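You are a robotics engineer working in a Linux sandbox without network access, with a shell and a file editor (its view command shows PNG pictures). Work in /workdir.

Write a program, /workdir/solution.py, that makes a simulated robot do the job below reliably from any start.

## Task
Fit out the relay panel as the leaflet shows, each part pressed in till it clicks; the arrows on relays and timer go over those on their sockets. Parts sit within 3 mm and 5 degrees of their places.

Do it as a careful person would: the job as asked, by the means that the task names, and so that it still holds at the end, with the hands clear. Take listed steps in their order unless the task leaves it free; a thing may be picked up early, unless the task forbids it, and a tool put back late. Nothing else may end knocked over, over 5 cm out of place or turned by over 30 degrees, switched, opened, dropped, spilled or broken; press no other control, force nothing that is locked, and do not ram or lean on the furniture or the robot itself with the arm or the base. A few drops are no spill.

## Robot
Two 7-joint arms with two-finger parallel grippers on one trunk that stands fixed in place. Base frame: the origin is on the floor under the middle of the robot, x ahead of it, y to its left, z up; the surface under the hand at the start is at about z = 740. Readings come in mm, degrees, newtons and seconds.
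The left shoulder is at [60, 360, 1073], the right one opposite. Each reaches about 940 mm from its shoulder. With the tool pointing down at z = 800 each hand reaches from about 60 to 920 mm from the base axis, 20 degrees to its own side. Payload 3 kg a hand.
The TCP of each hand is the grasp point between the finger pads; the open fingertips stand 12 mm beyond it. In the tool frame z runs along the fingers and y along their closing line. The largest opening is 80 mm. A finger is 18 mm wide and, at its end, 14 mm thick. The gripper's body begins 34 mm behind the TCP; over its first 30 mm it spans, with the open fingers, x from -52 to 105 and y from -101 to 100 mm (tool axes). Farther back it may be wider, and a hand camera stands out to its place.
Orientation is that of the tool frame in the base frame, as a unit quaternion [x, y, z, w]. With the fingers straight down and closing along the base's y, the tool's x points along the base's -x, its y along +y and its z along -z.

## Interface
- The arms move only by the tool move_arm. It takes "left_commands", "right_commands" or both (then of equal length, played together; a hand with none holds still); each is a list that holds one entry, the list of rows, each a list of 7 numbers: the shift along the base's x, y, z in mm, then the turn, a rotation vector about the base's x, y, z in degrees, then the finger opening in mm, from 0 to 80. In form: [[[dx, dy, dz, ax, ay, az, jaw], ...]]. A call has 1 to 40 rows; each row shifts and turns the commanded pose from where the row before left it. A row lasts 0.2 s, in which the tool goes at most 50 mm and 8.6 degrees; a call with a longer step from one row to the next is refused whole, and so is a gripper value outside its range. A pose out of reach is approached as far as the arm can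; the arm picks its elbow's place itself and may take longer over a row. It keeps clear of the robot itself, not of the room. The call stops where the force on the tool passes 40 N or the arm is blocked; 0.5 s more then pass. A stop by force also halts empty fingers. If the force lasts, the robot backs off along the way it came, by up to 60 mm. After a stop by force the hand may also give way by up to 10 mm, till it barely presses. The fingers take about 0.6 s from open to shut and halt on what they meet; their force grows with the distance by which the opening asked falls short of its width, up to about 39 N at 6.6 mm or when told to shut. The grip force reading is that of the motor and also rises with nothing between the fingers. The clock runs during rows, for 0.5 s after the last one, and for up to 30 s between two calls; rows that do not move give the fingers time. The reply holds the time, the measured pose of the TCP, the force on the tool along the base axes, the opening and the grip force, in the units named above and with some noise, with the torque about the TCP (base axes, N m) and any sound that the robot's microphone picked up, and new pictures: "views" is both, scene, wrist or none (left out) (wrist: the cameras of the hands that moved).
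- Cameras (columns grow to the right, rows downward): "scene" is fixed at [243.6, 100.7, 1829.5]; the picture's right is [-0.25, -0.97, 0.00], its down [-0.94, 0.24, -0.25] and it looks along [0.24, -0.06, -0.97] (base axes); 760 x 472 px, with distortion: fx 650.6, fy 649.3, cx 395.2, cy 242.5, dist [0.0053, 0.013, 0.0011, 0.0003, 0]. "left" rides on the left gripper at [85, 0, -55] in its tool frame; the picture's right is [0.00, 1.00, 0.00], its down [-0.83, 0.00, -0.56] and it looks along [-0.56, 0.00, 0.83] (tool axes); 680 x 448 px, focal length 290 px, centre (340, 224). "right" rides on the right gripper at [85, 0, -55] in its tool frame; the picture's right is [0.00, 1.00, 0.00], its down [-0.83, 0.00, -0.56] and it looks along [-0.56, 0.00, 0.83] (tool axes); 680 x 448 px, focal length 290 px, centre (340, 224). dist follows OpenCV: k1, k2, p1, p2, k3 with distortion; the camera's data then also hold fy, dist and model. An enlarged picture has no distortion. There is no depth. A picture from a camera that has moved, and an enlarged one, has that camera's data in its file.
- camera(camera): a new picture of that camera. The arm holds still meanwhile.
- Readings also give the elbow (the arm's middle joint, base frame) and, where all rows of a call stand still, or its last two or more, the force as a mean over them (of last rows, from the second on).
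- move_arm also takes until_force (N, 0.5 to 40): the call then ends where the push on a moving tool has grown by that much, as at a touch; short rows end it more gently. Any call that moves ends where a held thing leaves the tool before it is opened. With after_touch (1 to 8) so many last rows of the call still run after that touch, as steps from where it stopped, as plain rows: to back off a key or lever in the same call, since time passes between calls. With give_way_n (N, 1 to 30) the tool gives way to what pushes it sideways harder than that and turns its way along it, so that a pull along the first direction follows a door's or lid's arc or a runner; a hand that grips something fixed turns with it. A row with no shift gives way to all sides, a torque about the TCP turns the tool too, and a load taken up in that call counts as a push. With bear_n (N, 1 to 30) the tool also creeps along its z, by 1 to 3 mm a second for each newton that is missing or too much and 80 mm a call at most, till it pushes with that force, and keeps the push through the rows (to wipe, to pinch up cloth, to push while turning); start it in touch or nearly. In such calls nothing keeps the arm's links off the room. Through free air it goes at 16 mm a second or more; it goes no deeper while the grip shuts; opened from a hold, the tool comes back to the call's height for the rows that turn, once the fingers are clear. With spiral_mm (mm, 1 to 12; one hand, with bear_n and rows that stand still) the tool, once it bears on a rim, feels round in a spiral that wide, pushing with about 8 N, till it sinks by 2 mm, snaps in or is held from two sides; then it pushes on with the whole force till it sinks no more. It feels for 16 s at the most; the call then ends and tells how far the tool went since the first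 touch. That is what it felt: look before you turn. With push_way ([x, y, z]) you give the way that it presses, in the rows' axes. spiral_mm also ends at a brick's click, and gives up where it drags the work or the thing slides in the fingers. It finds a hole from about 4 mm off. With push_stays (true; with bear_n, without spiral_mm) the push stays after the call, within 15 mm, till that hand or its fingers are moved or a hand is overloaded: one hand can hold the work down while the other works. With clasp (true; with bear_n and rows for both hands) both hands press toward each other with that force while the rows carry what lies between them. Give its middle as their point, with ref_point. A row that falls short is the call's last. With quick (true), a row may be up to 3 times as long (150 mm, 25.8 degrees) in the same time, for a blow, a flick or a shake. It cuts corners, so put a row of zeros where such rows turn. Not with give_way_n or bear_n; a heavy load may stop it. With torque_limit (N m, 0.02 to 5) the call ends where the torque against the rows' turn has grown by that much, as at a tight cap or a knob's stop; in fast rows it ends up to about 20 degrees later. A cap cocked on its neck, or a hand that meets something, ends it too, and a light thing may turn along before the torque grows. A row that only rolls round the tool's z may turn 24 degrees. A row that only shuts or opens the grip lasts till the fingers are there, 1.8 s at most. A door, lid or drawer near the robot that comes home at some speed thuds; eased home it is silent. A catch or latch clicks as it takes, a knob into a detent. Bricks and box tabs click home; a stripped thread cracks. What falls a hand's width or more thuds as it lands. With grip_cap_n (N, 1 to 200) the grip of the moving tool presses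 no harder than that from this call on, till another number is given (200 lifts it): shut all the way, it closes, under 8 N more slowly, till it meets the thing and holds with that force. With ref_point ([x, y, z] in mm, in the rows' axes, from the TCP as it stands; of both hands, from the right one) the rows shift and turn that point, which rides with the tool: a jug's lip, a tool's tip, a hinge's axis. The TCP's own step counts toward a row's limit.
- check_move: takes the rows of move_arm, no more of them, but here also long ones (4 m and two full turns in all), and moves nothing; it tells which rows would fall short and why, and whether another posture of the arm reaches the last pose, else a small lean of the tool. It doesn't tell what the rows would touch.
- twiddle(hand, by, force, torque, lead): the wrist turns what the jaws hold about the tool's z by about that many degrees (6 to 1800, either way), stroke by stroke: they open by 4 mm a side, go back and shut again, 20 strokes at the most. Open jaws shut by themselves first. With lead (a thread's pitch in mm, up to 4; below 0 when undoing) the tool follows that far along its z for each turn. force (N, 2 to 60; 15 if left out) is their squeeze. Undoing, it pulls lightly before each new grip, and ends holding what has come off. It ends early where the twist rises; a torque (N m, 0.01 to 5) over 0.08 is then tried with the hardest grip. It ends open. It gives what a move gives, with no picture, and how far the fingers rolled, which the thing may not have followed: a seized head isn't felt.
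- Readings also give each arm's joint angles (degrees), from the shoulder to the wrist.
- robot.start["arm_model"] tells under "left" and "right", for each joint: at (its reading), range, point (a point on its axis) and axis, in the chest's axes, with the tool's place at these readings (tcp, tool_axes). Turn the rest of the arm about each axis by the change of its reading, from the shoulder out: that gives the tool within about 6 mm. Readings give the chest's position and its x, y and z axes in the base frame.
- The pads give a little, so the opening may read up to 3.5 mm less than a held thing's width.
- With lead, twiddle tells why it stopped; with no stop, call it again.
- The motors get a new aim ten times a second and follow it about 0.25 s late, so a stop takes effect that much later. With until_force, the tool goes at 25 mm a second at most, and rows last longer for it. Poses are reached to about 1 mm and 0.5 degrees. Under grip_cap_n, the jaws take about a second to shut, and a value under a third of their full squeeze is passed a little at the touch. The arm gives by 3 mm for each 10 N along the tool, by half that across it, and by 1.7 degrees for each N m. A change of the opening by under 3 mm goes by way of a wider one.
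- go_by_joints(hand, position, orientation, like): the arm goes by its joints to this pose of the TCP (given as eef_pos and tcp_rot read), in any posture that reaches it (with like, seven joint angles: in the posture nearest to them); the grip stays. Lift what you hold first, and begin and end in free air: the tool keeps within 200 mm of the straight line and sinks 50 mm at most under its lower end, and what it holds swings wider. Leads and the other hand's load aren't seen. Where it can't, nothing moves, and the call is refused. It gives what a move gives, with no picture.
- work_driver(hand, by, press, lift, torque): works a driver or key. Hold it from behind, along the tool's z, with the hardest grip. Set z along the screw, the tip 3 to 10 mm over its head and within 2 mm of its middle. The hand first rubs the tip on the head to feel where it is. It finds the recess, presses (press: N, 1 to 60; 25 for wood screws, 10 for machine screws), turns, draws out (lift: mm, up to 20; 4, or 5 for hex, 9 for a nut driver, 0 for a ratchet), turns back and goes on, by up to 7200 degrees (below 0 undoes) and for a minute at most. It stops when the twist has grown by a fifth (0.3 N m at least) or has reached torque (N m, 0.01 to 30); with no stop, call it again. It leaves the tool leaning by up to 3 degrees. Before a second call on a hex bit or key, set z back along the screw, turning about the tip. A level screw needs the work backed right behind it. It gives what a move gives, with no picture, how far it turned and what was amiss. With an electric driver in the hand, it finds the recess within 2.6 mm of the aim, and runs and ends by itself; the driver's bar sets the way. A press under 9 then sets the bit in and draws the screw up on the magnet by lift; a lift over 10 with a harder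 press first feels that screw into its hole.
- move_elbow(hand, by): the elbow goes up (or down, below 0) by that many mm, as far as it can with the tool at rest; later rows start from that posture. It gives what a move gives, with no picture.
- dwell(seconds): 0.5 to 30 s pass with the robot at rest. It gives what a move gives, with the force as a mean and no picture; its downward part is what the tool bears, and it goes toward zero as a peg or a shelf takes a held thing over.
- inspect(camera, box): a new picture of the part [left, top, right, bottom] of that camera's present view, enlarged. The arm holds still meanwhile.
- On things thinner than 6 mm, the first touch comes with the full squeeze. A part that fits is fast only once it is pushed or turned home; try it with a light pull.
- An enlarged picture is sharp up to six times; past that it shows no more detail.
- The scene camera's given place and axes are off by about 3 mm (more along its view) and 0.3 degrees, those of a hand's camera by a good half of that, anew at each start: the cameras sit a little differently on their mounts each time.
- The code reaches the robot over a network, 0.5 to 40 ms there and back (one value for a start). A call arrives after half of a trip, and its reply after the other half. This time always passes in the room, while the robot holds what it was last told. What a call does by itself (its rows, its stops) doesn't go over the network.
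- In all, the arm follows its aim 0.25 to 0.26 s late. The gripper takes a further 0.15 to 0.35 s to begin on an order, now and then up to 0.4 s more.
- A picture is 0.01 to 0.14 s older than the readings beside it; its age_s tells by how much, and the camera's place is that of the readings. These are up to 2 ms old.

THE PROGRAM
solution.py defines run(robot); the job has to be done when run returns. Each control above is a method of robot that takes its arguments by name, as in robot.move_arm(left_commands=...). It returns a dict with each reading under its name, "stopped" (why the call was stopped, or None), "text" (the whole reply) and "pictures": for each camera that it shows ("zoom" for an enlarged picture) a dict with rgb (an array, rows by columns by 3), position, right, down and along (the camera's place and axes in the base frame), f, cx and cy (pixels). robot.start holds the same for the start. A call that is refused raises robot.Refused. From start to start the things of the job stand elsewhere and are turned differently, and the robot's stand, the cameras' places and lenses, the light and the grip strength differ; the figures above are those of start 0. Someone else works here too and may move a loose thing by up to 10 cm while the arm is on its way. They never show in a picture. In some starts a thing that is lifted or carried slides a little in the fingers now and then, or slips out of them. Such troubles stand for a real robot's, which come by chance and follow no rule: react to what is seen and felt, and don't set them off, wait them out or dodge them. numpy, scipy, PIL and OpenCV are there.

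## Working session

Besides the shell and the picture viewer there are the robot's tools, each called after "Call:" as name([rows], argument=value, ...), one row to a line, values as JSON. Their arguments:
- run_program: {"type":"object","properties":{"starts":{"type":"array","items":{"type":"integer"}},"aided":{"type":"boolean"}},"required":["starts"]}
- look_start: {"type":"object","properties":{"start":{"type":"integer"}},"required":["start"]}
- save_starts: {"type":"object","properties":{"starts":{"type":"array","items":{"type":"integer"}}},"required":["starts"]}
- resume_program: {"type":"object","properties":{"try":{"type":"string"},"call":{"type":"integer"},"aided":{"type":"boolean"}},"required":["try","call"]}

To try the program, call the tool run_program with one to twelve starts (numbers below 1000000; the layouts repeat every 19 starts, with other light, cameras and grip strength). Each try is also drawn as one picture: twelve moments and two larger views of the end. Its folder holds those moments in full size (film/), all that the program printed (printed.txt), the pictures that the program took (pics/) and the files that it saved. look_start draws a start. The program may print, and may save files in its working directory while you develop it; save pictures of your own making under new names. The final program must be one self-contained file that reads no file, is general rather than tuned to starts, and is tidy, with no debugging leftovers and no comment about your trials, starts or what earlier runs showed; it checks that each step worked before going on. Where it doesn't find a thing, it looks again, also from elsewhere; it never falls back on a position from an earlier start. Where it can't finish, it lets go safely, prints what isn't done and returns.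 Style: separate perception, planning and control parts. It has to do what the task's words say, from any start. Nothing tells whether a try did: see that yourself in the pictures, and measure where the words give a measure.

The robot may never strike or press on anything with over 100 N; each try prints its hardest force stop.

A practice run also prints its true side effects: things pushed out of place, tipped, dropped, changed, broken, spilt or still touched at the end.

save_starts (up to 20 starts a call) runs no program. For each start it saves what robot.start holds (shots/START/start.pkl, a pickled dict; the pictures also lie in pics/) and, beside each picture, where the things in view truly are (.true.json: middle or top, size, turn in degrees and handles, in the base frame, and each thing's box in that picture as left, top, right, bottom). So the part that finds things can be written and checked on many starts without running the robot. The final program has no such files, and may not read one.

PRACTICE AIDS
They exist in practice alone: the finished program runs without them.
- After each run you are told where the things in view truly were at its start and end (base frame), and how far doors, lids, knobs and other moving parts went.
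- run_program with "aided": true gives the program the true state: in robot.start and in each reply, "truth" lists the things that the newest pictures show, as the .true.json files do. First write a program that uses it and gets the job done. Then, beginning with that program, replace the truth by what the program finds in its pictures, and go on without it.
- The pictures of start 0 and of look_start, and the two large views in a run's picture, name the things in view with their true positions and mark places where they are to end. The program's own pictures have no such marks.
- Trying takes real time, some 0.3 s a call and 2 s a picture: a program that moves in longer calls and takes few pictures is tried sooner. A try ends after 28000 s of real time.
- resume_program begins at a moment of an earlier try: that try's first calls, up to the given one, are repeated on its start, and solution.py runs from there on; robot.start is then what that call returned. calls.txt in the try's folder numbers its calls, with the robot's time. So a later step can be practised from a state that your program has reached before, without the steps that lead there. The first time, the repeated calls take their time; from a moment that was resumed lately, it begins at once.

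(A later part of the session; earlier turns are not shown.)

```bash
cd /workdir; mkdir -p tmp; cat > tmp/dump.py <<'E'
import json,pickle,glob
import numpy as np
for s in range(19):
    t=json.load(open(f'shots/{s}/pics/000_scene.true.json'))
    print('== ',s)
    for th in t['things']:
        print('  ',th['name'].ljust(22),th['centre'],th['size'],'yaw',th['yaw'],'tilt',th['tilt'],th['foot_top_z'], {k:v for k,v in th.items() if k not in('name','centre','size','yaw','tilt','foot_top_z','box')} or '')
d=pickle.load(open('shots/0/start.pkl','rb'))
for k,v in d.items():
    if k!='pictures': print(k,v)
for k,v in d['pictures'].items(): print(k,{a:(b if a!='rgb' else b.shape) for a,b in v.items()})
E
python3 tmp/dump.py
```

```text
==  0
   relay panel            [490.0, 44.0, 759.0] [290.0, 150.0, 38.0] yaw -90.0 tilt 0 [740.0, 778.0] 
   cartridge fuse         [557.0, 284.0, 757.0] [51.0, 14.0, 14.0] yaw 103.0 tilt 0 [750.0, 764.0] 
   cartridge fuse         [354.0, 317.0, 755.0] [51.0, 14.0, 14.0] yaw -11.0 tilt 19 [739.0, 770.0] 
   cartridge fuse         [331.0, 133.0, 747.0] [51.0, 14.0, 14.0] yaw -155.0 tilt 0 [740.0, 754.0] 
   fuse cover             [397.0, 440.0, 770.0] [74.0, 104.0, 51.0] yaw 107.0 tilt 8 [740.0, 801.0] 
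   amber relay            [548.0, -103.0, 770.0] [34.0, 34.0, 63.0] yaw 175.0 tilt 89 [746.0, 794.0] 
   amber relay            [607.0, -169.0, 771.0] [34.0, 34.0, 63.0] yaw 143.0 tilt 0 [740.0, 803.0] 
   amber relay            [368.0, -359.0, 771.0] [34.0, 34.0, 63.0] yaw 53.0 tilt 0 [740.0, 803.0] 
   blue timer             [479.0, -271.0, 784.0] [34.0, 34.0, 67.0] yaw -69.0 tilt 0 [750.0, 817.0] 
   green terminal plug    [620.0, -274.0, 754.0] [32.0, 15.0, 29.0] yaw -38.0 tilt 0 [740.0, 769.0] 
   orange terminal plug   [363.0, -8.0, 755.0] [25.0, 15.0, 29.0] yaw -20.0 tilt 0 [740.0, 769.0] 
   relay panel leaflet    [814.0, -5.0, 873.0] [420.0, 193.0, 265.0] yaw -110.0 tilt 0 [740.0, 1005.0] 
   fuse board             [477.0, 317.0, 750.0] [200.0, 230.0, 21.0] yaw -91.0 tilt 0 [740.0, 761.0] 
   relay board            [474.0, -240.0, 752.0] [200.0, 230.0, 24.0] yaw -90.0 tilt 0 [740.0, 764.0] 
==  1
   relay panel            [528.0, -87.0, 759.0] [290.0, 150.0, 38.0] yaw -4.0 tilt 0 [740.0, 778.0] 
   cartridge fuse         [421.0, 117.0, 757.0] [51.0, 14.0, 14.0] yaw 22.0 tilt 0 [750.0, 764.0] 
   cartridge fuse         [676.0, 93.0, 747.0] [51.0, 14.0, 14.0] yaw -156.0 tilt 22 [738.0, 756.0] 
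   cartridge fuse         [491.0, 103.0, 757.0] [51.0, 14.0, 14.0] yaw 98.0 tilt 0 [750.0, 764.0] 
   fuse cover             [607.0, 197.0, 775.0] [74.0, 104.0, 51.0] yaw -95.0 tilt 0 [750.0, 801.0] 
   amber relay            [543.0, -283.0, 781.0] [34.0, 34.0, 63.0] yaw 159.0 tilt 0 [750.0, 813.0] 
   amber relay            [388.0, -409.0, 771.0] [34.0, 34.0, 63.0] yaw -87.0 tilt 0 [740.0, 803.0] 
   amber relay            [358.0, -289.0, 757.0] [34.0, 34.0, 63.0] yaw -109.0 tilt 90 [740.0, 774.0] 
   blue timer             [641.0, -429.0, 784.0] [34.0, 34.0, 67.0] yaw 59.0 tilt 0 [750.0, 817.0] 
   green terminal plug    [488.0, -404.0, 757.0] [32.0, 15.0, 29.0] yaw -122.0 tilt 90 [750.0, 765.0] 
   orange terminal plug   [435.0, -229.0, 754.0] [25.0, 15.0, 29.0] yaw 54.0 tilt 0 [740.0, 769.0] 
   fuse board             [526.0, 176.0, 750.0] [200.0, 230.0, 21.0] yaw -86.0 tilt 0 [740.0, 761.0] 
   relay board            [531.0, -380.0, 752.0] [200.0, 230.0, 24.0] yaw -89.0 tilt 0 [740.0, 764.0] 
==  2
   relay panel            [654.0, 90.0, 759.0] [290.0, 150.0, 38.0] yaw -90.0 tilt 0 [740.0, 778.0] 
   cartridge fuse         [465.0, 203.0, 747.0] [51.0, 14.0, 14.0] yaw -57.0 tilt 0 [740.0, 754.0] 
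   cartridge fuse         [540.0, 110.0, 747.0] [51.0, 14.0, 14.0] yaw 174.0 tilt 0 [740.0, 754.0] 
   cartridge fuse         [732.0, 455.0, 757.0] [51.0, 14.0, 14.0] yaw -137.0 tilt 0 [750.0, 764.0] 
   fuse cover             [575.0, 338.0, 775.0] [74.0, 104.0, 51.0] yaw 100.0 tilt 0 [750.0, 801.0] 
   amber relay            [488.0, -313.0, 771.0] [34.0, 34.0, 63.0] yaw -139.0 tilt 0 [740.0, 803.0] 
   amber relay            [769.0, 62.0, 771.0] [34.0, 34.0, 63.0] yaw -93.0 tilt 0 [740.0, 803.0] 
   amber relay            [476.0, 54.0, 771.0] [34.0, 34.0, 63.0] yaw 7.0 tilt 0 [740.0, 803.0] 
   blue timer             [768.0, -76.0, 774.0] [34.0, 34.0, 67.0] yaw -149.0 tilt 0 [740.0, 807.0] 
   green terminal plug    [711.0, -258.0, 764.0] [32.0, 15.0, 29.0] yaw -112.0 tilt 0 [750.0, 779.0] 
   orange terminal plug   [570.0, -270.0, 764.0] [25.0, 15.0, 29.0] yaw -163.0 tilt 0 [750.0, 779.0] 
   fuse board             [646.0, 387.0, 750.0] [200.0, 230.0, 21.0] yaw -88.0 tilt 0 [740.0, 761.0] 
   relay board            [606.0, -194.0, 752.0] [200.0, 230.0, 24.0] yaw -86.0 tilt 0 [740.0, 764.0] 
==  3
   relay panel            [604.0, -60.0, 759.0] [290.0, 150.0, 38.0] yaw -90.0 tilt 0 [740.0, 778.0] 
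   cartridge fuse         [427.0, 97.0, 747.0] [51.0, 14.0, 14.0] yaw -32.0 tilt 0 [740.0, 754.0] 
   cartridge fuse         [564.0, 176.0, 757.0] [51.0, 14.0, 14.0] yaw -46.0 tilt 45 [747.0, 767.0] 
   cartridge fuse         [468.0, -104.0, 747.0] [51.0, 14.0, 14.0] yaw -15.0 tilt 0 [740.0, 754.0] 
   fuse cover             [489.0, 314.0, 772.0] [74.0, 104.0, 51.0] yaw -37.0 tilt 10 [740.0, 803.0] 
   amber relay            [715.0, -109.0, 771.0] [34.0, 34.0, 63.0] yaw -164.0 tilt 0 [740.0, 803.0] 
   amber relay            [420.0, -34.0, 771.0] [34.0, 34.0, 63.0] yaw -130.0 tilt 0 [740.0, 803.0] 
   amber relay            [472.0, -161.0, 771.0] [34.0, 34.0, 63.0] yaw -101.0 tilt 0 [740.0, 803.0] 
   blue timer             [733.0, -261.0, 774.0] [34.0, 34.0, 67.0] yaw 136.0 tilt 0 [740.0, 807.0] 
   green terminal plug    [417.0, -146.0, 754.0] [32.0, 15.0, 29.0] yaw -153.0 tilt 0 [740.0, 769.0] 
   orange terminal plug   [474.0, -209.0, 754.0] [25.0, 15.0, 29.0] yaw 135.0 tilt 0 [740.0, 769.0] 
   fuse board             [594.0, 244.0, 750.0] [200.0, 230.0, 21.0] yaw -85.0 tilt 0 [740.0, 761.0] 
   relay board            [536.0, -365.0, 752.0] [200.0, 230.0, 24.0] yaw -82.0 tilt 0 [740.0, 764.0] 
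   relay panel leaflet    [864.0, 38.0, 873.0] [420.0, 193.0, 265.0] yaw -86.0 tilt 0 [740.0, 1005.0] 
==  4
   relay panel            [533.0, -64.0, 759.0] [290.0, 150.0, 38.0] yaw -85.0 tilt 0 [740.0, 778.0] 
   cartridge fuse         [652.0, 93.0, 747.0] [51.0, 14.0, 14.0] yaw -65.0 tilt 0 [740.0, 754.0] 
   cartridge fuse         [726.0, 150.0, 757.0] [51.0, 14.0, 14.0] yaw -112.0 tilt 0 [750.0, 764.0] 
   cartridge fuse         [641.0, 352.0, 747.0] [51.0, 14.0, 14.0] yaw 169.0 tilt 0 [740.0, 754.0] 
   fuse cover             [686.0, 258.0, 775.0] [74.0, 104.0, 51.0] yaw 140.0 tilt 0 [750.0, 801.0] 
   amber relay            [658.0, -62.0, 771.0] [34.0, 34.0, 63.0] yaw -28.0 tilt 0 [740.0, 803.0] 
   amber relay            [781.0, -237.0, 771.0] [34.0, 34.0, 63.0] yaw 90.0 tilt 0 [740.0, 803.0] 
   amber relay            [605.0, -454.0, 771.0] [34.0, 34.0, 63.0] yaw 125.0 tilt 0 [740.0, 803.0] 
   blue timer             [738.0, -167.0, 757.0] [34.0, 34.0, 67.0] yaw 95.0 tilt 90 [740.0, 774.0] 
   green terminal plug    [758.0, -69.0, 754.0] [32.0, 15.0, 29.0] yaw 137.0 tilt 0 [740.0, 769.0] 
   orange terminal plug   [792.0, -323.0, 747.0] [25.0, 15.0, 29.0] yaw -90.0 tilt 90 [740.0, 755.0] 
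   fuse board             [624.0, 220.0, 750.0] [200.0, 230.0, 21.0] yaw -90.0 tilt 0 [740.0, 761.0] 
   relay board            [624.0, -340.0, 752.0] [200.0, 230.0, 24.0] yaw -90.0 tilt 0 [740.0, 764.0] 
   relay panel leaflet    [918.0, -16.0, 873.0] [420.0, 193.0, 265.0] yaw -88.0 tilt 0 [740.0, 1005.0] 
==  5
   relay panel            [515.0, 43.0, 759.0] [290.0, 150.0, 38.0] yaw -92.0 tilt 0 [740.0, 778.0] 
   cartridge fuse         [550.0, 301.0, 757.0] [51.0, 14.0, 14.0] yaw 117.0 tilt 0 [750.0, 764.0] 
   cartridge fuse         [387.0, 197.0, 747.0] [51.0, 14.0, 14.0] yaw 14.0 tilt 112 [738.0, 756.0] 
   cartridge fuse         [606.0, 236.0, 747.0] [51.0, 14.0, 14.0] yaw 61.0 tilt 0 [740.0, 754.0] 
   fuse cover             [525.0, 437.0, 773.0] [74.0, 104.0, 51.0] yaw -108.0 tilt 9 [740.0, 806.0] 
   amber relay            [632.0, -147.0, 771.0] [34.0, 34.0, 63.0] yaw -141.0 tilt 0 [740.0, 803.0] 
   amber relay            [382.0, -235.0, 781.0] [34.0, 34.0, 63.0] yaw 58.0 tilt 0 [750.0, 813.0] 
   amber relay            [338.0, -79.0, 757.0] [34.0, 34.0, 63.0] yaw 35.0 tilt 90 [740.0, 774.0] 
   blue timer             [325.0, -12.0, 774.0] [34.0, 34.0, 67.0] yaw -168.0 tilt 0 [740.0, 807.0] 
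   green terminal plug    [461.0, -374.0, 747.0] [32.0, 15.0, 29.0] yaw -161.0 tilt 90 [740.0, 755.0] 
   orange terminal plug   [545.0, -327.0, 764.0] [25.0, 15.0, 29.0] yaw 43.0 tilt 0 [750.0, 779.0] 
   relay board            [474.0, -240.0, 752.0] [200.0, 230.0, 24.0] yaw -90.0 tilt 0 [740.0, 764.0] 
   fuse board             [474.0, 320.0, 750.0] [200.0, 230.0, 21.0] yaw -90.0 tilt 0 [740.0, 761.0] 
   relay panel leaflet    [778.0, -7.0, 873.0] [420.0, 193.0, 265.0] yaw -89.0 tilt 0 [740.0, 1005.0] 
==  6
   relay panel            [497.0, 91.0, 759.0] [290.0, 150.0, 38.0] yaw -164.0 tilt 0 [740.0, 778.0] 
   cartridge fuse         [620.0, 261.0, 747.0] [51.0, 14.0, 14.0] yaw 108.0 tilt 0 [740.0, 754.0] 
   cartridge fuse         [334.0, 265.0, 747.0] [51.0, 14.0, 14.0] yaw 124.0 tilt 22 [738.0, 756.0] 
   cartridge fuse         [419.0, 273.0, 757.0] [51.0, 14.0, 14.0] yaw -173.0 tilt 0 [750.0, 764.0] 
   fuse cover             [352.0, 375.0, 775.0] [74.0, 104.0, 51.0] yaw 77.0 tilt 9 [740.0, 809.0] 
   amber relay            [567.0, -92.0, 757.0] [34.0, 34.0, 63.0] yaw 163.0 tilt 90 [740.0, 774.0] 
   amber relay            [557.0, -334.0, 781.0] [34.0, 34.0, 63.0] yaw -53.0 tilt 0 [750.0, 813.0] 
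   amber relay            [350.0, -118.0, 771.0] [34.0, 34.0, 63.0] yaw 0.0 tilt 0 [740.0, 803.0] 
   blue timer             [532.0, -64.0, 774.0] [34.0, 34.0, 67.0] yaw -119.0 tilt 0 [740.0, 807.0] 
   green terminal plug    [520.0, -204.0, 764.0] [32.0, 15.0, 29.0] yaw -48.0 tilt 0 [750.0, 779.0] 
   orange terminal plug   [571.0, -204.0, 764.0] [25.0, 15.0, 29.0] yaw 129.0 tilt 0 [750.0, 779.0] 
   fuse board             [474.0, 320.0, 750.0] [200.0, 230.0, 21.0] yaw -90.0 tilt 0 [740.0, 761.0] 
   relay board            [474.0, -240.0, 752.0] [200.0, 230.0, 24.0] yaw -90.0 tilt 0 [740.0, 764.0] 
   relay panel leaflet    [818.0, 54.0, 873.0] [420.0, 193.0, 265.0] yaw -97.0 tilt 0 [740.0, 1005.0] 
==  7
   relay panel            [670.0, -21.0, 759.0] [290.0, 150.0, 38.0] yaw -101.0 tilt 0 [740.0, 778.0] 
   cartridge fuse         [687.0, 251.0, 757.0] [51.0, 14.0, 14.0] yaw -79.0 tilt 0 [750.0, 764.0] 
   cartridge fuse         [466.0, 9.0, 747.0] [51.0, 14.0, 14.0] yaw 128.0 tilt 0 [740.0, 754.0] 
   cartridge fuse         [452.0, 131.0, 747.0] [51.0, 14.0, 14.0] yaw 162.0 tilt 0 [740.0, 754.0] 
   fuse cover             [546.0, 348.0, 775.0] [74.0, 104.0, 51.0] yaw -119.0 tilt 0 [750.0, 801.0] 
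   amber relay            [413.0, -234.0, 771.0] [34.0, 34.0, 63.0] yaw -19.0 tilt 0 [740.0, 803.0] 
   amber relay            [483.0, -123.0, 771.0] [34.0, 34.0, 63.0] yaw -34.0 tilt 0 [740.0, 803.0] 
   amber relay            [759.0, -256.0, 757.0] [34.0, 34.0, 63.0] yaw -101.0 tilt 90 [740.0, 774.0] 
   blue timer             [526.0, -398.0, 784.0] [34.0, 34.0, 67.0] yaw 42.0 tilt 0 [750.0, 817.0] 
   green terminal plug    [633.0, -392.0, 764.0] [32.0, 15.0, 29.0] yaw 164.0 tilt 0 [750.0, 779.0] 
   orange terminal plug   [432.0, -174.0, 755.0] [25.0, 15.0, 29.0] yaw -106.0 tilt 0 [740.0, 769.0] 
   relay board            [580.0, -313.0, 752.0] [200.0, 230.0, 24.0] yaw -88.0 tilt 0 [740.0, 764.0] 
   fuse board             [600.0, 285.0, 750.0] [200.0, 230.0, 21.0] yaw -91.0 tilt 0 [740.0, 761.0] 
==  8
   relay panel            [607.0, 48.0, 759.0] [290.0, 150.0, 38.0] yaw -89.0 tilt 0 [740.0, 778.0] 
   cartridge fuse         [727.0, 102.0, 747.0] [51.0, 14.0, 14.0] yaw 12.0 tilt 0 [740.0, 754.0] 
   cartridge fuse         [654.0, 376.0, 757.0] [51.0, 14.0, 14.0] yaw -65.0 tilt 0 [750.0, 764.0] 
   cartridge fuse         [500.0, 250.0, 757.0] [51.0, 14.0, 14.0] yaw 125.0 tilt 45 [747.0, 767.0] 
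   fuse cover             [463.0, 414.0, 773.0] [74.0, 104.0, 51.0] yaw -95.0 tilt 7 [740.0, 805.0] 
   amber relay            [590.0, -327.0, 781.0] [34.0, 34.0, 63.0] yaw 4.0 tilt 0 [750.0, 813.0] 
   amber relay            [462.0, -62.0, 771.0] [34.0, 34.0, 63.0] yaw 10.0 tilt 0 [740.0, 803.0] 
   amber relay            [490.0, -8.0, 771.0] [34.0, 34.0, 63.0] yaw -69.0 tilt 0 [740.0, 803.0] 
   green terminal plug    [694.0, -289.0, 764.0] [32.0, 15.0, 29.0] yaw 114.0 tilt 0 [750.0, 779.0] 
   orange terminal plug   [413.0, -28.0, 755.0] [25.0, 15.0, 29.0] yaw 138.0 tilt 0 [740.0, 769.0] 
   fuse board             [580.0, 340.0, 750.0] [200.0, 230.0, 21.0] yaw -87.0 tilt 0 [740.0, 761.0] 
   relay board            [608.0, -260.0, 752.0] [200.0, 230.0, 24.0] yaw -104.0 tilt 0 [740.0, 764.0] 
   relay panel leaflet    [916.0, -34.0, 873.0] [420.0, 193.0, 265.0] yaw -87.0 tilt 0 [740.0, 1005.0] 
==  9
   relay panel            [632.0, 44.0, 759.0] [290.0, 150.0, 38.0] yaw -99.0 tilt 0 [740.0, 778.0] 
   cartridge fuse         [504.0, 72.0, 747.0] [51.0, 14.0, 14.0] yaw -94.0 tilt 0 [740.0, 754.0] 
   cartridge fuse         [508.0, 399.0, 757.0] [51.0, 14.0, 14.0] yaw -102.0 tilt 0 [750.0, 764.0] 
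   cartridge fuse         [687.0, 314.0, 757.0] [51.0, 14.0, 14.0] yaw 95.0 tilt 0 [750.0, 764.0] 
   fuse cover             [600.0, 441.0, 773.0] [74.0, 104.0, 51.0] yaw 37.0 tilt 7 [740.0, 806.0] 
   amber relay            [591.0, -261.0, 774.0] [34.0, 34.0, 63.0] yaw 177.0 tilt 90 [750.0, 798.0] 
   amber relay            [581.0, -328.0, 781.0] [34.0, 34.0, 63.0] yaw 152.0 tilt 0 [750.0, 813.0] 
   amber relay            [493.0, -299.0, 781.0] [34.0, 34.0, 63.0] yaw 108.0 tilt 0 [750.0, 813.0] 
   blue timer             [727.0, -227.0, 774.0] [34.0, 34.0, 67.0] yaw -141.0 tilt 0 [740.0, 807.0] 
   green terminal plug    [436.0, -20.0, 754.0] [32.0, 15.0, 29.0] yaw 169.0 tilt 0 [740.0, 769.0] 
   orange terminal plug   [440.0, -334.0, 755.0] [25.0, 15.0, 29.0] yaw -103.0 tilt 0 [740.0, 769.0] 
   relay board            [574.0, -240.0, 752.0] [200.0, 230.0, 24.0] yaw -90.0 tilt 0 [740.0, 764.0] 
   fuse board             [574.0, 320.0, 750.0] [200.0, 230.0, 21.0] yaw -90.0 tilt 0 [740.0, 761.0] 
   relay panel leaflet    [876.0, 42.0, 873.0] [420.0, 193.0, 265.0] yaw -91.0 tilt 0 [740.0, 1005.0] 
==  10
   relay panel            [634.0, -15.0, 759.0] [290.0, 150.0, 38.0] yaw -89.0 tilt 0 [740.0, 778.0] 
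   cartridge fuse         [765.0, 88.0, 747.0] [51.0, 14.0, 14.0] yaw 125.0 tilt 0 [740.0, 754.0] 
   cartridge fuse         [460.0, 74.0, 747.0] [51.0, 14.0, 14.0] yaw 54.0 tilt 0 [740.0, 754.0] 
   cartridge fuse         [582.0, 190.0, 757.0] [51.0, 14.0, 14.0] yaw 103.0 tilt 0 [750.0, 764.0] 
   fuse cover             [764.0, 233.0, 772.0] [74.0, 104.0, 51.0] yaw -23.0 tilt 7 [740.0, 804.0] 
   amber relay            [641.0, -388.0, 781.0] [34.0, 34.0, 63.0] yaw 66.0 tilt 0 [750.0, 813.0] 
   amber relay            [779.0, -221.0, 771.0] [34.0, 34.0, 63.0] yaw 84.0 tilt 0 [740.0, 803.0] 
   amber relay            [526.0, -348.0, 781.0] [34.0, 34.0, 63.0] yaw 122.0 tilt 0 [750.0, 813.0] 
   blue timer             [751.0, -304.0, 774.0] [34.0, 34.0, 67.0] yaw -26.0 tilt 0 [740.0, 807.0] 
   green terminal plug    [502.0, -68.0, 754.0] [32.0, 15.0, 29.0] yaw -50.0 tilt 0 [740.0, 769.0] 
   orange terminal plug   [479.0, -324.0, 755.0] [25.0, 15.0, 29.0] yaw 96.0 tilt 0 [740.0, 769.0] 
   fuse board             [617.0, 275.0, 750.0] [200.0, 230.0, 21.0] yaw -88.0 tilt 0 [740.0, 761.0] 
   relay board            [624.0, -290.0, 752.0] [200.0, 230.0, 24.0] yaw -90.0 tilt 0 [740.0, 764.0] 
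==  11
   relay panel            [640.0, -99.0, 759.0] [290.0, 150.0, 38.0] yaw -88.0 tilt 0 [740.0, 778.0] 
   cartridge fuse         [486.0, 51.0, 747.0] [51.0, 14.0, 14.0] yaw -100.0 tilt 83 [739.0, 755.0] 
   cartridge fuse         [783.0, -74.0, 747.0] [51.0, 14.0, 14.0] yaw 159.0 tilt 0 [740.0, 754.0] 
   cartridge fuse         [717.0, 238.0, 757.0] [51.0, 14.0, 14.0] yaw -83.0 tilt 0 [750.0, 764.0] 
   fuse cover             [549.0, 225.0, 775.0] [74.0, 104.0, 51.0] yaw 67.0 tilt 0 [750.0, 801.0] 
   amber relay            [512.0, -156.0, 757.0] [34.0, 34.0, 63.0] yaw 136.0 tilt 90 [740.0, 774.0] 
   amber relay            [602.0, -510.0, 771.0] [34.0, 34.0, 63.0] yaw 138.0 tilt 0 [740.0, 803.0] 
   amber relay            [487.0, -259.0, 757.0] [34.0, 34.0, 63.0] yaw 61.0 tilt 90 [740.0, 774.0] 
   blue timer             [459.0, -328.0, 774.0] [34.0, 34.0, 67.0] yaw 141.0 tilt 0 [740.0, 807.0] 
   green terminal plug    [779.0, -381.0, 754.0] [32.0, 15.0, 29.0] yaw 53.0 tilt 0 [740.0, 769.0] 
   orange terminal plug   [461.0, -397.0, 755.0] [25.0, 15.0, 29.0] yaw -145.0 tilt 0 [740.0, 769.0] 
   fuse board             [624.0, 170.0, 750.0] [200.0, 230.0, 21.0] yaw -90.0 tilt 0 [740.0, 761.0] 
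   relay board            [623.0, -384.0, 752.0] [200.0, 230.0, 24.0] yaw -89.0 tilt 0 [740.0, 764.0] 
==  12
   relay panel            [510.0, 84.0, 759.0] [290.0, 150.0, 38.0] yaw -88.0 tilt 0 [740.0, 778.0] 
   cartridge fuse         [327.0, 257.0, 747.0] [51.0, 14.0, 14.0] yaw -114.0 tilt 45 [737.0, 757.0] 
   cartridge fuse         [331.0, 98.0, 747.0] [51.0, 14.0, 14.0] yaw 140.0 tilt 0 [740.0, 754.0] 
   cartridge fuse         [390.0, 181.0, 747.0] [51.0, 14.0, 14.0] yaw -47.0 tilt 0 [740.0, 754.0] 
   fuse cover             [494.0, 398.0, 775.0] [74.0, 104.0, 51.0] yaw -170.0 tilt 0 [750.0, 801.0] 
   amber relay            [642.0, -150.0, 757.0] [34.0, 34.0, 63.0] yaw -110.0 tilt 90 [740.0, 774.0] 
   amber relay            [311.0, 176.0, 771.0] [34.0, 34.0, 63.0] yaw 178.0 tilt 0 [740.0, 803.0] 
   amber relay            [404.0, -310.0, 771.0] [34.0, 34.0, 63.0] yaw 149.0 tilt 0 [740.0, 803.0] 
   blue timer             [477.0, -274.0, 784.0] [34.0, 34.0, 67.0] yaw -144.0 tilt 0 [750.0, 817.0] 
   green terminal plug    [369.0, -59.0, 754.0] [32.0, 15.0, 29.0] yaw 153.0 tilt 0 [740.0, 769.0] 
   orange terminal plug   [607.0, -220.0, 755.0] [25.0, 15.0, 29.0] yaw -122.0 tilt 0 [740.0, 769.0] 
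   relay board            [474.0, -190.0, 752.0] [200.0, 230.0, 24.0] yaw -90.0 tilt 0 [740.0, 764.0] 
   fuse board             [441.0, 387.0, 750.0] [200.0, 230.0, 21.0] yaw -79.0 tilt 0 [740.0, 761.0] 
   relay panel leaflet    [812.0, 19.0, 873.0] [420.0, 193.0, 265.0] yaw -81.0 tilt 0 [740.0, 1005.0] 
==  13
   relay panel            [608.0, 26.0, 759.0] [290.0, 150.0, 38.0] yaw 11.0 tilt 0 [740.0, 778.0] 
   cartridge fuse         [428.0, 201.0, 747.0] [51.0, 14.0, 14.0] yaw -18.0 tilt 0 [740.0, 754.0] 
   cartridge fuse         [410.0, 90.0, 747.0] [51.0, 14.0, 14.0] yaw -146.0 tilt 0 [740.0, 754.0] 
   cartridge fuse         [537.0, 370.0, 757.0] [51.0, 14.0, 14.0] yaw -6.0 tilt 0 [750.0, 764.0] 
   fuse cover             [654.0, 379.0, 775.0] [74.0, 104.0, 51.0] yaw -5.0 tilt 0 [750.0, 801.0] 
   amber relay            [410.0, -157.0, 771.0] [34.0, 34.0, 63.0] yaw 78.0 tilt 0 [740.0, 803.0] 
   amber relay            [432.0, -274.0, 771.0] [34.0, 34.0, 63.0] yaw -86.0 tilt 0 [740.0, 803.0] 
   amber relay            [591.0, -374.0, 781.0] [34.0, 34.0, 63.0] yaw -40.0 tilt 0 [750.0, 813.0] 
   blue timer             [716.0, -277.0, 774.0] [34.0, 34.0, 67.0] yaw -172.0 tilt 0 [740.0, 807.0] 
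   green terminal plug    [665.0, -170.0, 747.0] [32.0, 15.0, 29.0] yaw -172.0 tilt 90 [740.0, 755.0] 
   orange terminal plug   [460.0, -124.0, 755.0] [25.0, 15.0, 29.0] yaw -72.0 tilt 0 [740.0, 769.0] 
   relay board            [574.0, -290.0, 752.0] [200.0, 230.0, 24.0] yaw -90.0 tilt 0 [740.0, 764.0] 
   fuse board             [602.0, 279.0, 750.0] [200.0, 230.0, 21.0] yaw -87.0 tilt 0 [740.0, 761.0] 
   relay panel leaflet    [912.0, -64.0, 873.0] [420.0, 193.0, 265.0] yaw -89.0 tilt 0 [740.0, 1005.0] 
==  14
   relay panel            [665.0, -91.0, 759.0] [290.0, 150.0, 38.0] yaw 173.0 tilt 0 [740.0, 778.0] 
   cartridge fuse         [743.0, 60.0, 747.0] [51.0, 14.0, 14.0] yaw 179.0 tilt 0 [740.0, 754.0] 
   cartridge fuse         [532.0, 87.0, 747.0] [51.0, 14.0, 14.0] yaw 125.0 tilt 68 [738.0, 756.0] 
   cartridge fuse         [530.0, 172.0, 747.0] [51.0, 14.0, 14.0] yaw -108.0 tilt 0 [740.0, 754.0] 
   fuse cover             [729.0, 212.0, 775.0] [74.0, 104.0, 51.0] yaw -80.0 tilt 0 [750.0, 801.0] 
   amber relay            [795.0, -281.0, 771.0] [34.0, 34.0, 63.0] yaw 76.0 tilt 0 [740.0, 803.0] 
   amber relay            [635.0, -382.0, 781.0] [34.0, 34.0, 63.0] yaw 70.0 tilt 0 [750.0, 813.0] 
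   amber relay            [511.0, -288.0, 771.0] [34.0, 34.0, 63.0] yaw 23.0 tilt 0 [740.0, 803.0] 
   blue timer             [779.0, -411.0, 784.0] [34.0, 34.0, 67.0] yaw -85.0 tilt 0 [750.0, 817.0] 
   green terminal plug    [603.0, -254.0, 754.0] [32.0, 15.0, 29.0] yaw -124.0 tilt 0 [740.0, 769.0] 
   orange terminal plug   [507.0, -399.0, 755.0] [25.0, 15.0, 29.0] yaw -81.0 tilt 0 [740.0, 769.0] 
   fuse board             [674.0, 170.0, 750.0] [200.0, 230.0, 21.0] yaw -90.0 tilt 0 [740.0, 761.0] 
   relay board            [674.0, -390.0, 752.0] [200.0, 230.0, 24.0] yaw -90.0 tilt 0 [740.0, 764.0] 
==  15
   relay panel            [551.0, -14.0, 759.0] [290.0, 150.0, 38.0] yaw -87.0 tilt 0 [740.0, 778.0] 
   cartridge fuse         [313.0, 126.0, 747.0] [51.0, 14.0, 14.0] yaw -102.0 tilt 0 [740.0, 754.0] 
   cartridge fuse         [333.0, 221.0, 747.0] [51.0, 14.0, 14.0] yaw 129.0 tilt 0 [740.0, 754.0] 
   cartridge fuse         [595.0, 253.0, 757.0] [51.0, 14.0, 14.0] yaw 79.0 tilt 0 [750.0, 764.0] 
   fuse cover             [411.0, 375.0, 771.0] [74.0, 104.0, 51.0] yaw 108.0 tilt 8 [740.0, 803.0] 
   amber relay            [335.0, -279.0, 771.0] [34.0, 34.0, 63.0] yaw -116.0 tilt 0 [740.0, 803.0] 
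   amber relay            [360.0, -84.0, 771.0] [34.0, 34.0, 63.0] yaw 157.0 tilt 0 [740.0, 803.0] 
   amber relay            [303.0, -201.0, 771.0] [34.0, 34.0, 63.0] yaw 97.0 tilt 0 [740.0, 803.0] 
   blue timer             [389.0, -8.0, 774.0] [34.0, 34.0, 67.0] yaw -106.0 tilt 0 [740.0, 807.0] 
   green terminal plug    [532.0, -364.0, 764.0] [32.0, 15.0, 29.0] yaw 5.0 tilt 0 [750.0, 779.0] 
   orange terminal plug   [499.0, -421.0, 747.0] [25.0, 15.0, 29.0] yaw 55.0 tilt 90 [740.0, 755.0] 
   fuse board             [505.0, 270.0, 750.0] [200.0, 230.0, 21.0] yaw -88.0 tilt 0 [740.0, 761.0] 
   relay panel leaflet    [765.0, -28.0, 873.0] [420.0, 193.0, 265.0] yaw -94.0 tilt 0 [740.0, 1005.0] 
   relay board            [462.0, -291.0, 752.0] [200.0, 230.0, 24.0] yaw -92.0 tilt 0 [740.0, 764.0] 
==  16
   relay panel            [517.0, -99.0, 759.0] [290.0, 150.0, 38.0] yaw -83.0 tilt 0 [740.0, 778.0] 
   cartridge fuse         [673.0, 112.0, 747.0] [51.0, 14.0, 14.0] yaw 114.0 tilt 0 [740.0, 754.0] 
   cartridge fuse         [383.0, 69.0, 747.0] [51.0, 14.0, 14.0] yaw 119.0 tilt 0 [740.0, 754.0] 
   cartridge fuse         [444.0, 258.0, 757.0] [51.0, 14.0, 14.0] yaw 81.0 tilt 0 [750.0, 764.0] 
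   fuse cover             [571.0, 286.0, 773.0] [74.0, 104.0, 51.0] yaw 69.0 tilt 9 [740.0, 807.0] 
   amber relay            [360.0, -292.0, 771.0] [34.0, 34.0, 63.0] yaw -46.0 tilt 0 [740.0, 803.0] 
   amber relay            [366.0, -438.0, 771.0] [34.0, 34.0, 63.0] yaw -160.0 tilt 0 [740.0, 803.0] 
   amber relay            [533.0, -293.0, 781.0] [34.0, 34.0, 63.0] yaw -34.0 tilt 0 [750.0, 813.0] 
   blue timer             [637.0, -335.0, 784.0] [34.0, 34.0, 67.0] yaw 65.0 tilt 0 [750.0, 817.0] 
   green terminal plug    [510.0, -519.0, 747.0] [32.0, 15.0, 29.0] yaw 16.0 tilt 90 [740.0, 755.0] 
   orange terminal plug   [548.0, -465.0, 764.0] [25.0, 15.0, 29.0] yaw -54.0 tilt 0 [750.0, 779.0] 
   relay board            [524.0, -390.0, 752.0] [200.0, 230.0, 24.0] yaw -90.0 tilt 0 [740.0, 764.0] 
   fuse board             [524.0, 170.0, 750.0] [200.0, 230.0, 21.0] yaw -90.0 tilt 0 [740.0, 761.0] 
   relay panel leaflet    [851.0, 11.0, 873.0] [420.0, 193.0, 265.0] yaw -89.0 tilt 0 [740.0, 1005.0] 
==  17
   relay panel            [548.0, 36.0, 759.0] [290.0, 150.0, 38.0] yaw 161.0 tilt 0 [740.0, 778.0] 
   cartridge fuse         [372.0, 252.0, 747.0] [51.0, 14.0, 14.0] yaw 80.0 tilt 0 [740.0, 754.0] 
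   cartridge fuse         [609.0, 240.0, 757.0] [51.0, 14.0, 14.0] yaw -133.0 tilt 0 [750.0, 764.0] 
   cartridge fuse         [484.0, 389.0, 753.0] [51.0, 14.0, 14.0] yaw 81.0 tilt 14 [740.0, 766.0] 
   fuse cover             [564.0, 362.0, 775.0] [74.0, 104.0, 51.0] yaw -24.0 tilt 0 [750.0, 801.0] 
   amber relay            [542.0, -176.0, 771.0] [34.0, 34.0, 63.0] yaw -110.0 tilt 0 [740.0, 803.0] 
   amber relay            [431.0, -143.0, 771.0] [34.0, 34.0, 63.0] yaw 99.0 tilt 0 [740.0, 803.0] 
   amber relay            [384.0, -352.0, 771.0] [34.0, 34.0, 63.0] yaw 7.0 tilt 0 [740.0, 803.0] 
   blue timer             [595.0, -347.0, 784.0] [34.0, 34.0, 67.0] yaw 102.0 tilt 0 [750.0, 817.0] 
   green terminal plug    [659.0, -122.0, 754.0] [32.0, 15.0, 29.0] yaw 77.0 tilt 0 [740.0, 769.0] 
   orange terminal plug   [524.0, -121.0, 755.0] [25.0, 15.0, 29.0] yaw 21.0 tilt 0 [740.0, 769.0] 
   fuse board             [524.0, 270.0, 750.0] [200.0, 230.0, 21.0] yaw -90.0 tilt 0 [740.0, 761.0] 
   relay board            [533.0, -297.0, 752.0] [200.0, 230.0, 24.0] yaw -93.0 tilt 0 [740.0, 764.0] 
==  18
   relay panel            [639.0, -125.0, 759.0] [290.0, 150.0, 38.0] yaw -88.0 tilt 0 [740.0, 778.0] 
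   cartridge fuse         [616.0, 143.0, 757.0] [51.0, 14.0, 14.0] yaw 31.0 tilt 22 [748.0, 766.0] 
   cartridge fuse         [513.0, -29.0, 747.0] [51.0, 14.0, 14.0] yaw -78.0 tilt 0 [740.0, 754.0] 
   cartridge fuse         [775.0, 93.0, 747.0] [51.0, 14.0, 14.0] yaw -56.0 tilt 0 [740.0, 754.0] 
   fuse cover             [568.0, 267.0, 775.0] [74.0, 104.0, 51.0] yaw -120.0 tilt 0 [750.0, 801.0] 
   amber relay            [767.0, -81.0, 771.0] [34.0, 34.0, 63.0] yaw 54.0 tilt 0 [740.0, 803.0] 
   amber relay            [623.0, -408.0, 777.0] [34.0, 34.0, 63.0] yaw 90.0 tilt 90 [760.0, 794.0] 
   amber relay            [489.0, -111.0, 771.0] [34.0, 34.0, 63.0] yaw 82.0 tilt 0 [740.0, 803.0] 
   blue timer             [477.0, -293.0, 774.0] [34.0, 34.0, 67.0] yaw 165.0 tilt 0 [740.0, 807.0] 
   green terminal plug    [757.0, -422.0, 754.0] [32.0, 15.0, 29.0] yaw 116.0 tilt 0 [740.0, 769.0] 
   orange terminal plug   [472.0, -482.0, 754.0] [25.0, 15.0, 29.0] yaw 122.0 tilt 0 [740.0, 769.0] 
   fuse board             [606.0, 191.0, 750.0] [200.0, 230.0, 21.0] yaw -90.0 tilt 0 [740.0, 761.0] 
   relay board            [624.0, -390.0, 752.0] [200.0, 230.0, 24.0] yaw -90.0 tilt 0 [740.0, 764.0] 
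stopped None
text time: 0.0
left_eef_pos: [456.3, 310.9, 1049.7]
left_tcp_rot: [0.0, 1.0, 0.0, 0.0]
left_wrist_force: [0.3, -0.8, -0.4]
left_ft_torque: [0.0, 0.01, 0.02]
left_width: 80.0
left_gripper_force: 0.0
left_joint angles: [3.5, -24.6, 3.4, 147.3, 1.7, 57.4, 5.7]
left_elbow: [5.7, 362.2, 1394.5]
right_eef_pos: [664.4, -141.4, 1016.7]
right_tcp_rot: [0.0, 1.0, 0.0, 0.0]
right_wrist_force: [0.5, 0.5, -0.2]
right_ft_torque: [0.02, 0.01, 0.01]
right_width: 80.1
right_gripper_force: 0.0
right_joint angles: [15.6, 19.1, 4.8, 101.0, -1.8, 59.9, 21.0]
right_elbow: [234.3, -305.0, 1344.7]
chest position: [-0.0, -0.2, 1072.9]
chest axes: [[1.0, 0.0, 0.0], [0.0, 1.0, 0.0], [0.0, 0.0, 1.0]]
time 0.0
left_eef_pos [456.3, 310.9, 1049.7]
left_tcp_rot [0.0, 1.0, 0.0, 0.0]
left_wrist_force [0.3, -0.8, -0.4]
left_ft_torque [0.0, 0.01, 0.02]
left_width 80.0
left_gripper_force 0.0
left_joint angles [3.5, -24.6, 3.4, 147.3, 1.7, 57.4, 5.7]
left_elbow [5.7, 362.2, 1394.5]
right_eef_pos [664.4, -141.4, 1016.7]
right_tcp_rot [0.0, 1.0, 0.0, 0.0]
right_wrist_force [0.5, 0.5, -0.2]
right_ft_torque [0.02, 0.01, 0.01]
right_width 80.1
right_gripper_force 0.0
right_joint angles [15.6, 19.1, 4.8, 101.0, -1.8, 59.9, 21.0]
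right_elbow [234.3, -305.0, 1344.7]
chest position [-0.0, -0.2, 1072.9]
chest axes [[1.0, 0.0, 0.0], [0.0, 1.0, 0.0], [0.0, 0.0, 1.0]]
arm_model {'left': {'at': [3.51, -24.64, 3.41, 147.25, 1.69, 57.36, 5.7], 'range': [[-164.0, 164.0], [-99.0, 99.0], [-164.0, 164.0], [6.0, 174.0], [-164.0, 164.0], [-33.0, 179.0], [-209.0, 119.0]], 'point': [[60.0, 360.0, 0.0], [60.0, 360.0, 0.0], [-71.5, 368.1, 287.2], [2.9, 358.6, 321.6], [368.7, 319.6, 183.9], [368.7, 319.6, 183.9], [456.2, 310.9, 76.9]], 'axis': [[0.0, 0.0, -1.0], [0.0612, 0.9981, 0.0], [0.4162, -0.0255, -0.9089], [0.1151, 0.9931, 0.0248], [-0.8379, 0.0836, 0.5393], [0.0993, 0.9951, 0.0], [0.0, 0.0, 1.0]], 'slides': [False, False, False, False, False, False, False], 'tcp': [456.2, 310.9, -23.1], 'tool_axes': [[-1.0, 0.0, 0.0], [0.0, 1.0, 0.0], [0.0, 0.0, -1.0]]}, 'right': {'at': [15.59, 19.12, 4.81, 101.01, -1.82, 59.94, 21.05], 'range': [[-164.0, 164.0], [-99.0, 99.0], [-164.0, 164.0], [6.0, 174.0], [-164.0, 164.0], [-33.0, 179.0], [-209.0, 119.0]], 'point': [[60.0, -360.0, 0.0], [60.0, -360.0, 0.0], [159.7, -332.2, 298.6], [232.7, -304.6, 271.6], [582.3, -172.9, 150.7], [582.3, -172.9, 150.7], [664.5, -141.3, 43.7]], 'axis': [[0.0, 0.0, 1.0], [-0.2688, 0.9632, 0.0], [0.3155, 0.088, 0.9448], [-0.3441, 0.9385, 0.0275], [0.8078, 0.3108, -0.5009], [-0.3592, 0.9333, 0.0], [0.0001, 0.0, -1.0]], 'slides': [False, False, False, False, False, False, False], 'tcp': [664.5, -141.3, -56.3], 'tool_axes': [[-1.0, -0.0001, -0.0001], [-0.0001, 1.0, 0.0], [0.0001, 0.0, -1.0]]}}
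scene {'position': array([ 243.6,  100.7, 1829.5]), 'right': array([-0.251, -0.968,  0.   ]), 'down': array([-0.9375,  0.2431, -0.249 ]), 'along': array([ 0.2411, -0.0625, -0.9685]), 'f': 650.6, 'cx': 395.2, 'cy': 242.5, 'fy': 649.3, 'dist': array([0.0053, 0.013 , 0.0011, 0.0003, 0.    ]), 'model': 'radial', 'age_s': 0.038, 'rgb': (472, 760, 3)}
right {'position': array([ 580.3, -141.7, 1072.6]), 'right': array([-5.e-04,  1.e+00,  2.e-04]), 'down': array([8.268e-01, 3.000e-04, 5.626e-01]), 'along': array([ 5.626e-01,  4.000e-04, -8.268e-01]), 'f': 290.1, 'cx': 340.0, 'cy': 224.0, 'age_s': 0.029, 'rgb': (448, 680, 3)}
left {'position': array([ 371. ,  310.6, 1105. ]), 'right': array([-3.e-04,  1.e+00, -0.e+00]), 'down': array([8.267e-01, 3.000e-04, 5.625e-01]), 'along': array([ 5.625e-01,  1.000e-04, -8.267e-01]), 'f': 290.1, 'cx': 340.0, 'cy': 224.0, 'age_s': 0.02, 'rgb': (448, 680, 3)}
```

```bash
cd /workdir; cat > tmp/mont.py <<'E'
import cv2,numpy as np
for k,grp in enumerate([range(0,6),range(6,12),range(12,18)]):
    ims=[cv2.imread(f'shots/{s}/pics/000_scene.png') for s in grp]
    for s,i in zip(grp,ims): cv2.putText(i,str(s),(10,30),0,1,(0,0,255),2)
    cv2.imwrite(f'tmp/m{k}.png',np.vstack([np.hstack(ims[i:i+2]) for i in range(0,6,2)]))
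E
python3 tmp/mont.py; for s in $(seq 0 18); do python3 -c "
import json;d=json.load(open('shots/$s/pics/000_scene.json'));print($s,d['position'],d['along'],d['right'],d['f'],d.get('dist'));d=json.load(open('shots/$s/pics/000_left.json'));print('    ',d['position'],d['f'],d.get('dist'))"; done
```

```text
0 [243.6, 100.7, 1829.5] [0.2411, -0.0625, -0.9685] [-0.251, -0.968, 0.0] 650.6 [0.0053, 0.013, 0.0011, 0.0003, 0]
     [371.0, 310.6, 1105.0] 290.1 None
1 [306.6, 596.9, 1378.1] [0.1892, -0.7555, -0.6273] [-0.97, -0.2429, 0.0] 650.6 [0.0053, 0.013, 0.0011, 0.0003, 0]
     [395.0, 69.5, 1070.4] 290.1 None
2 [438.9, -0.9, 1808.7] [0.1661, 0.0399, -0.9853] [0.2337, -0.9723, 0.0] 545.2 [0.0053, 0.013, 0.0011, 0.0003, 0]
     [492.8, 318.5, 1055.1] 290.1 None
3 [-0.8, 726.1, 1286.0] [0.5663, -0.6984, -0.4376] [-0.7768, -0.6298, 0.0] 650.6 [0.0053, 0.013, 0.0011, 0.0003, 0]
     [538.7, 280.7, 1045.6] 290.1 None
4 [394.4, -151.0, 1814.3] [0.1719, 0.0264, -0.9848] [0.1518, -0.9884, 0.0] 576.3 [0.0053, 0.013, 0.0011, 0.0003, 0]
     [496.3, 197.8, 1075.7] 290.1 None
5 [-99.6, 953.2, 1702.5] [0.4274, -0.6216, -0.6565] [-0.824, -0.5666, 0.0] 650.6 [0.0053, 0.013, 0.0011, 0.0003, 0]
     [408.6, 206.6, 1129.2] 290.1 None
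6 [109.8, 30.9, 1760.6] [0.3977, -0.0163, -0.9174] [-0.041, -0.9992, 0.0] 650.6 [0.0053, 0.013, 0.0011, 0.0003, 0]
     [445.5, 251.5, 1098.3] 290.1 None
7 [-183.7, 1731.1, 1989.7] [0.314, -0.7904, -0.526] [-0.9293, -0.3692, 0.0] 650.6 [0.0053, 0.013, 0.0011, 0.0003, 0]
     [433.9, 181.2, 1110.8] 290.1 None
8 [256.0, -164.4, 2123.8] [0.1855, 0.1312, -0.9738] [0.5773, -0.8165, 0.0] 576.9 [0.0053, 0.013, 0.0011, 0.0003, 0]
     [489.5, 370.3, 1101.7] 290.1 None
9 [293.1, 245.3, 1788.6] [0.2256, -0.2584, -0.9393] [-0.7533, -0.6577, 0.0] 460.6 [0.0053, 0.013, 0.0011, 0.0003, 0]
     [500.9, 288.4, 1132.3] 290.1 None
10 [373.7, -44.3, 1764.7] [0.1701, -0.0195, -0.9852] [-0.1139, -0.9935, 0.0] 446.6 [0.0053, 0.013, 0.0011, 0.0003, 0]
     [442.6, 122.5, 1061.4] 290.1 None
11 [163.8, 611.5, 1291.3] [0.3977, -0.7768, -0.4883] [-0.8901, -0.4558, 0.0] 557.1 [0.0053, 0.013, 0.0011, 0.0003, 0]
     [393.7, 81.8, 1114.8] 290.1 None
12 [85.9, 797.4, 1272.7] [0.3692, -0.8034, -0.4672] [-0.9087, -0.4175, 0.0] 590.8 [0.0053, 0.013, 0.0011, 0.0003, 0]
     [430.9, 248.1, 1077.9] 290.1 None
13 [176.4, 692.7, 1436.5] [0.321, -0.7181, -0.6174] [-0.9129, -0.4081, 0.0] 525.7 [0.0053, 0.013, 0.0011, 0.0003, 0]
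     [529.9, 248.6, 1141.5] 290.1 None
14 [304.1, 609.0, 1339.2] [0.3195, -0.7739, -0.5469] [-0.9243, -0.3816, 0.0] 559.9 [0.0053, 0.013, 0.0011, 0.0003, 0]
     [456.2, 95.7, 1133.9] 290.1 None
15 [128.6, 773.6, 1379.4] [0.2746, -0.7469, -0.6056] [-0.9386, -0.3451, 0.0] 582.2 [0.0053, 0.013, 0.0011, 0.0003, 0]
     [493.4, 243.1, 1052.7] 290.1 None
16 [339.6, 692.2, 1408.5] [0.1267, -0.7669, -0.6292] [-0.9866, -0.163, 0.0] 542.5 [0.0053, 0.013, 0.0011, 0.0003, 0]
     [397.3, 53.1, 1087.6] 290.1 None
17 [317.6, 773.7, 1380.7] [0.1631, -0.7692, -0.6178] [-0.9783, -0.2074, 0.0] 512.9 [0.0053, 0.013, 0.0011, 0.0003, 0]
     [395.8, 267.2, 1091.4] 290.1 None
18 [-37.4, 826.1, 1532.2] [0.4553, -0.6999, -0.5503] [-0.8383, -0.5453, 0.0] 650.6 [0.0053, 0.013, 0.0011, 0.0003, 0]
     [393.7, 79.6, 1066.2] 290.1 None
```

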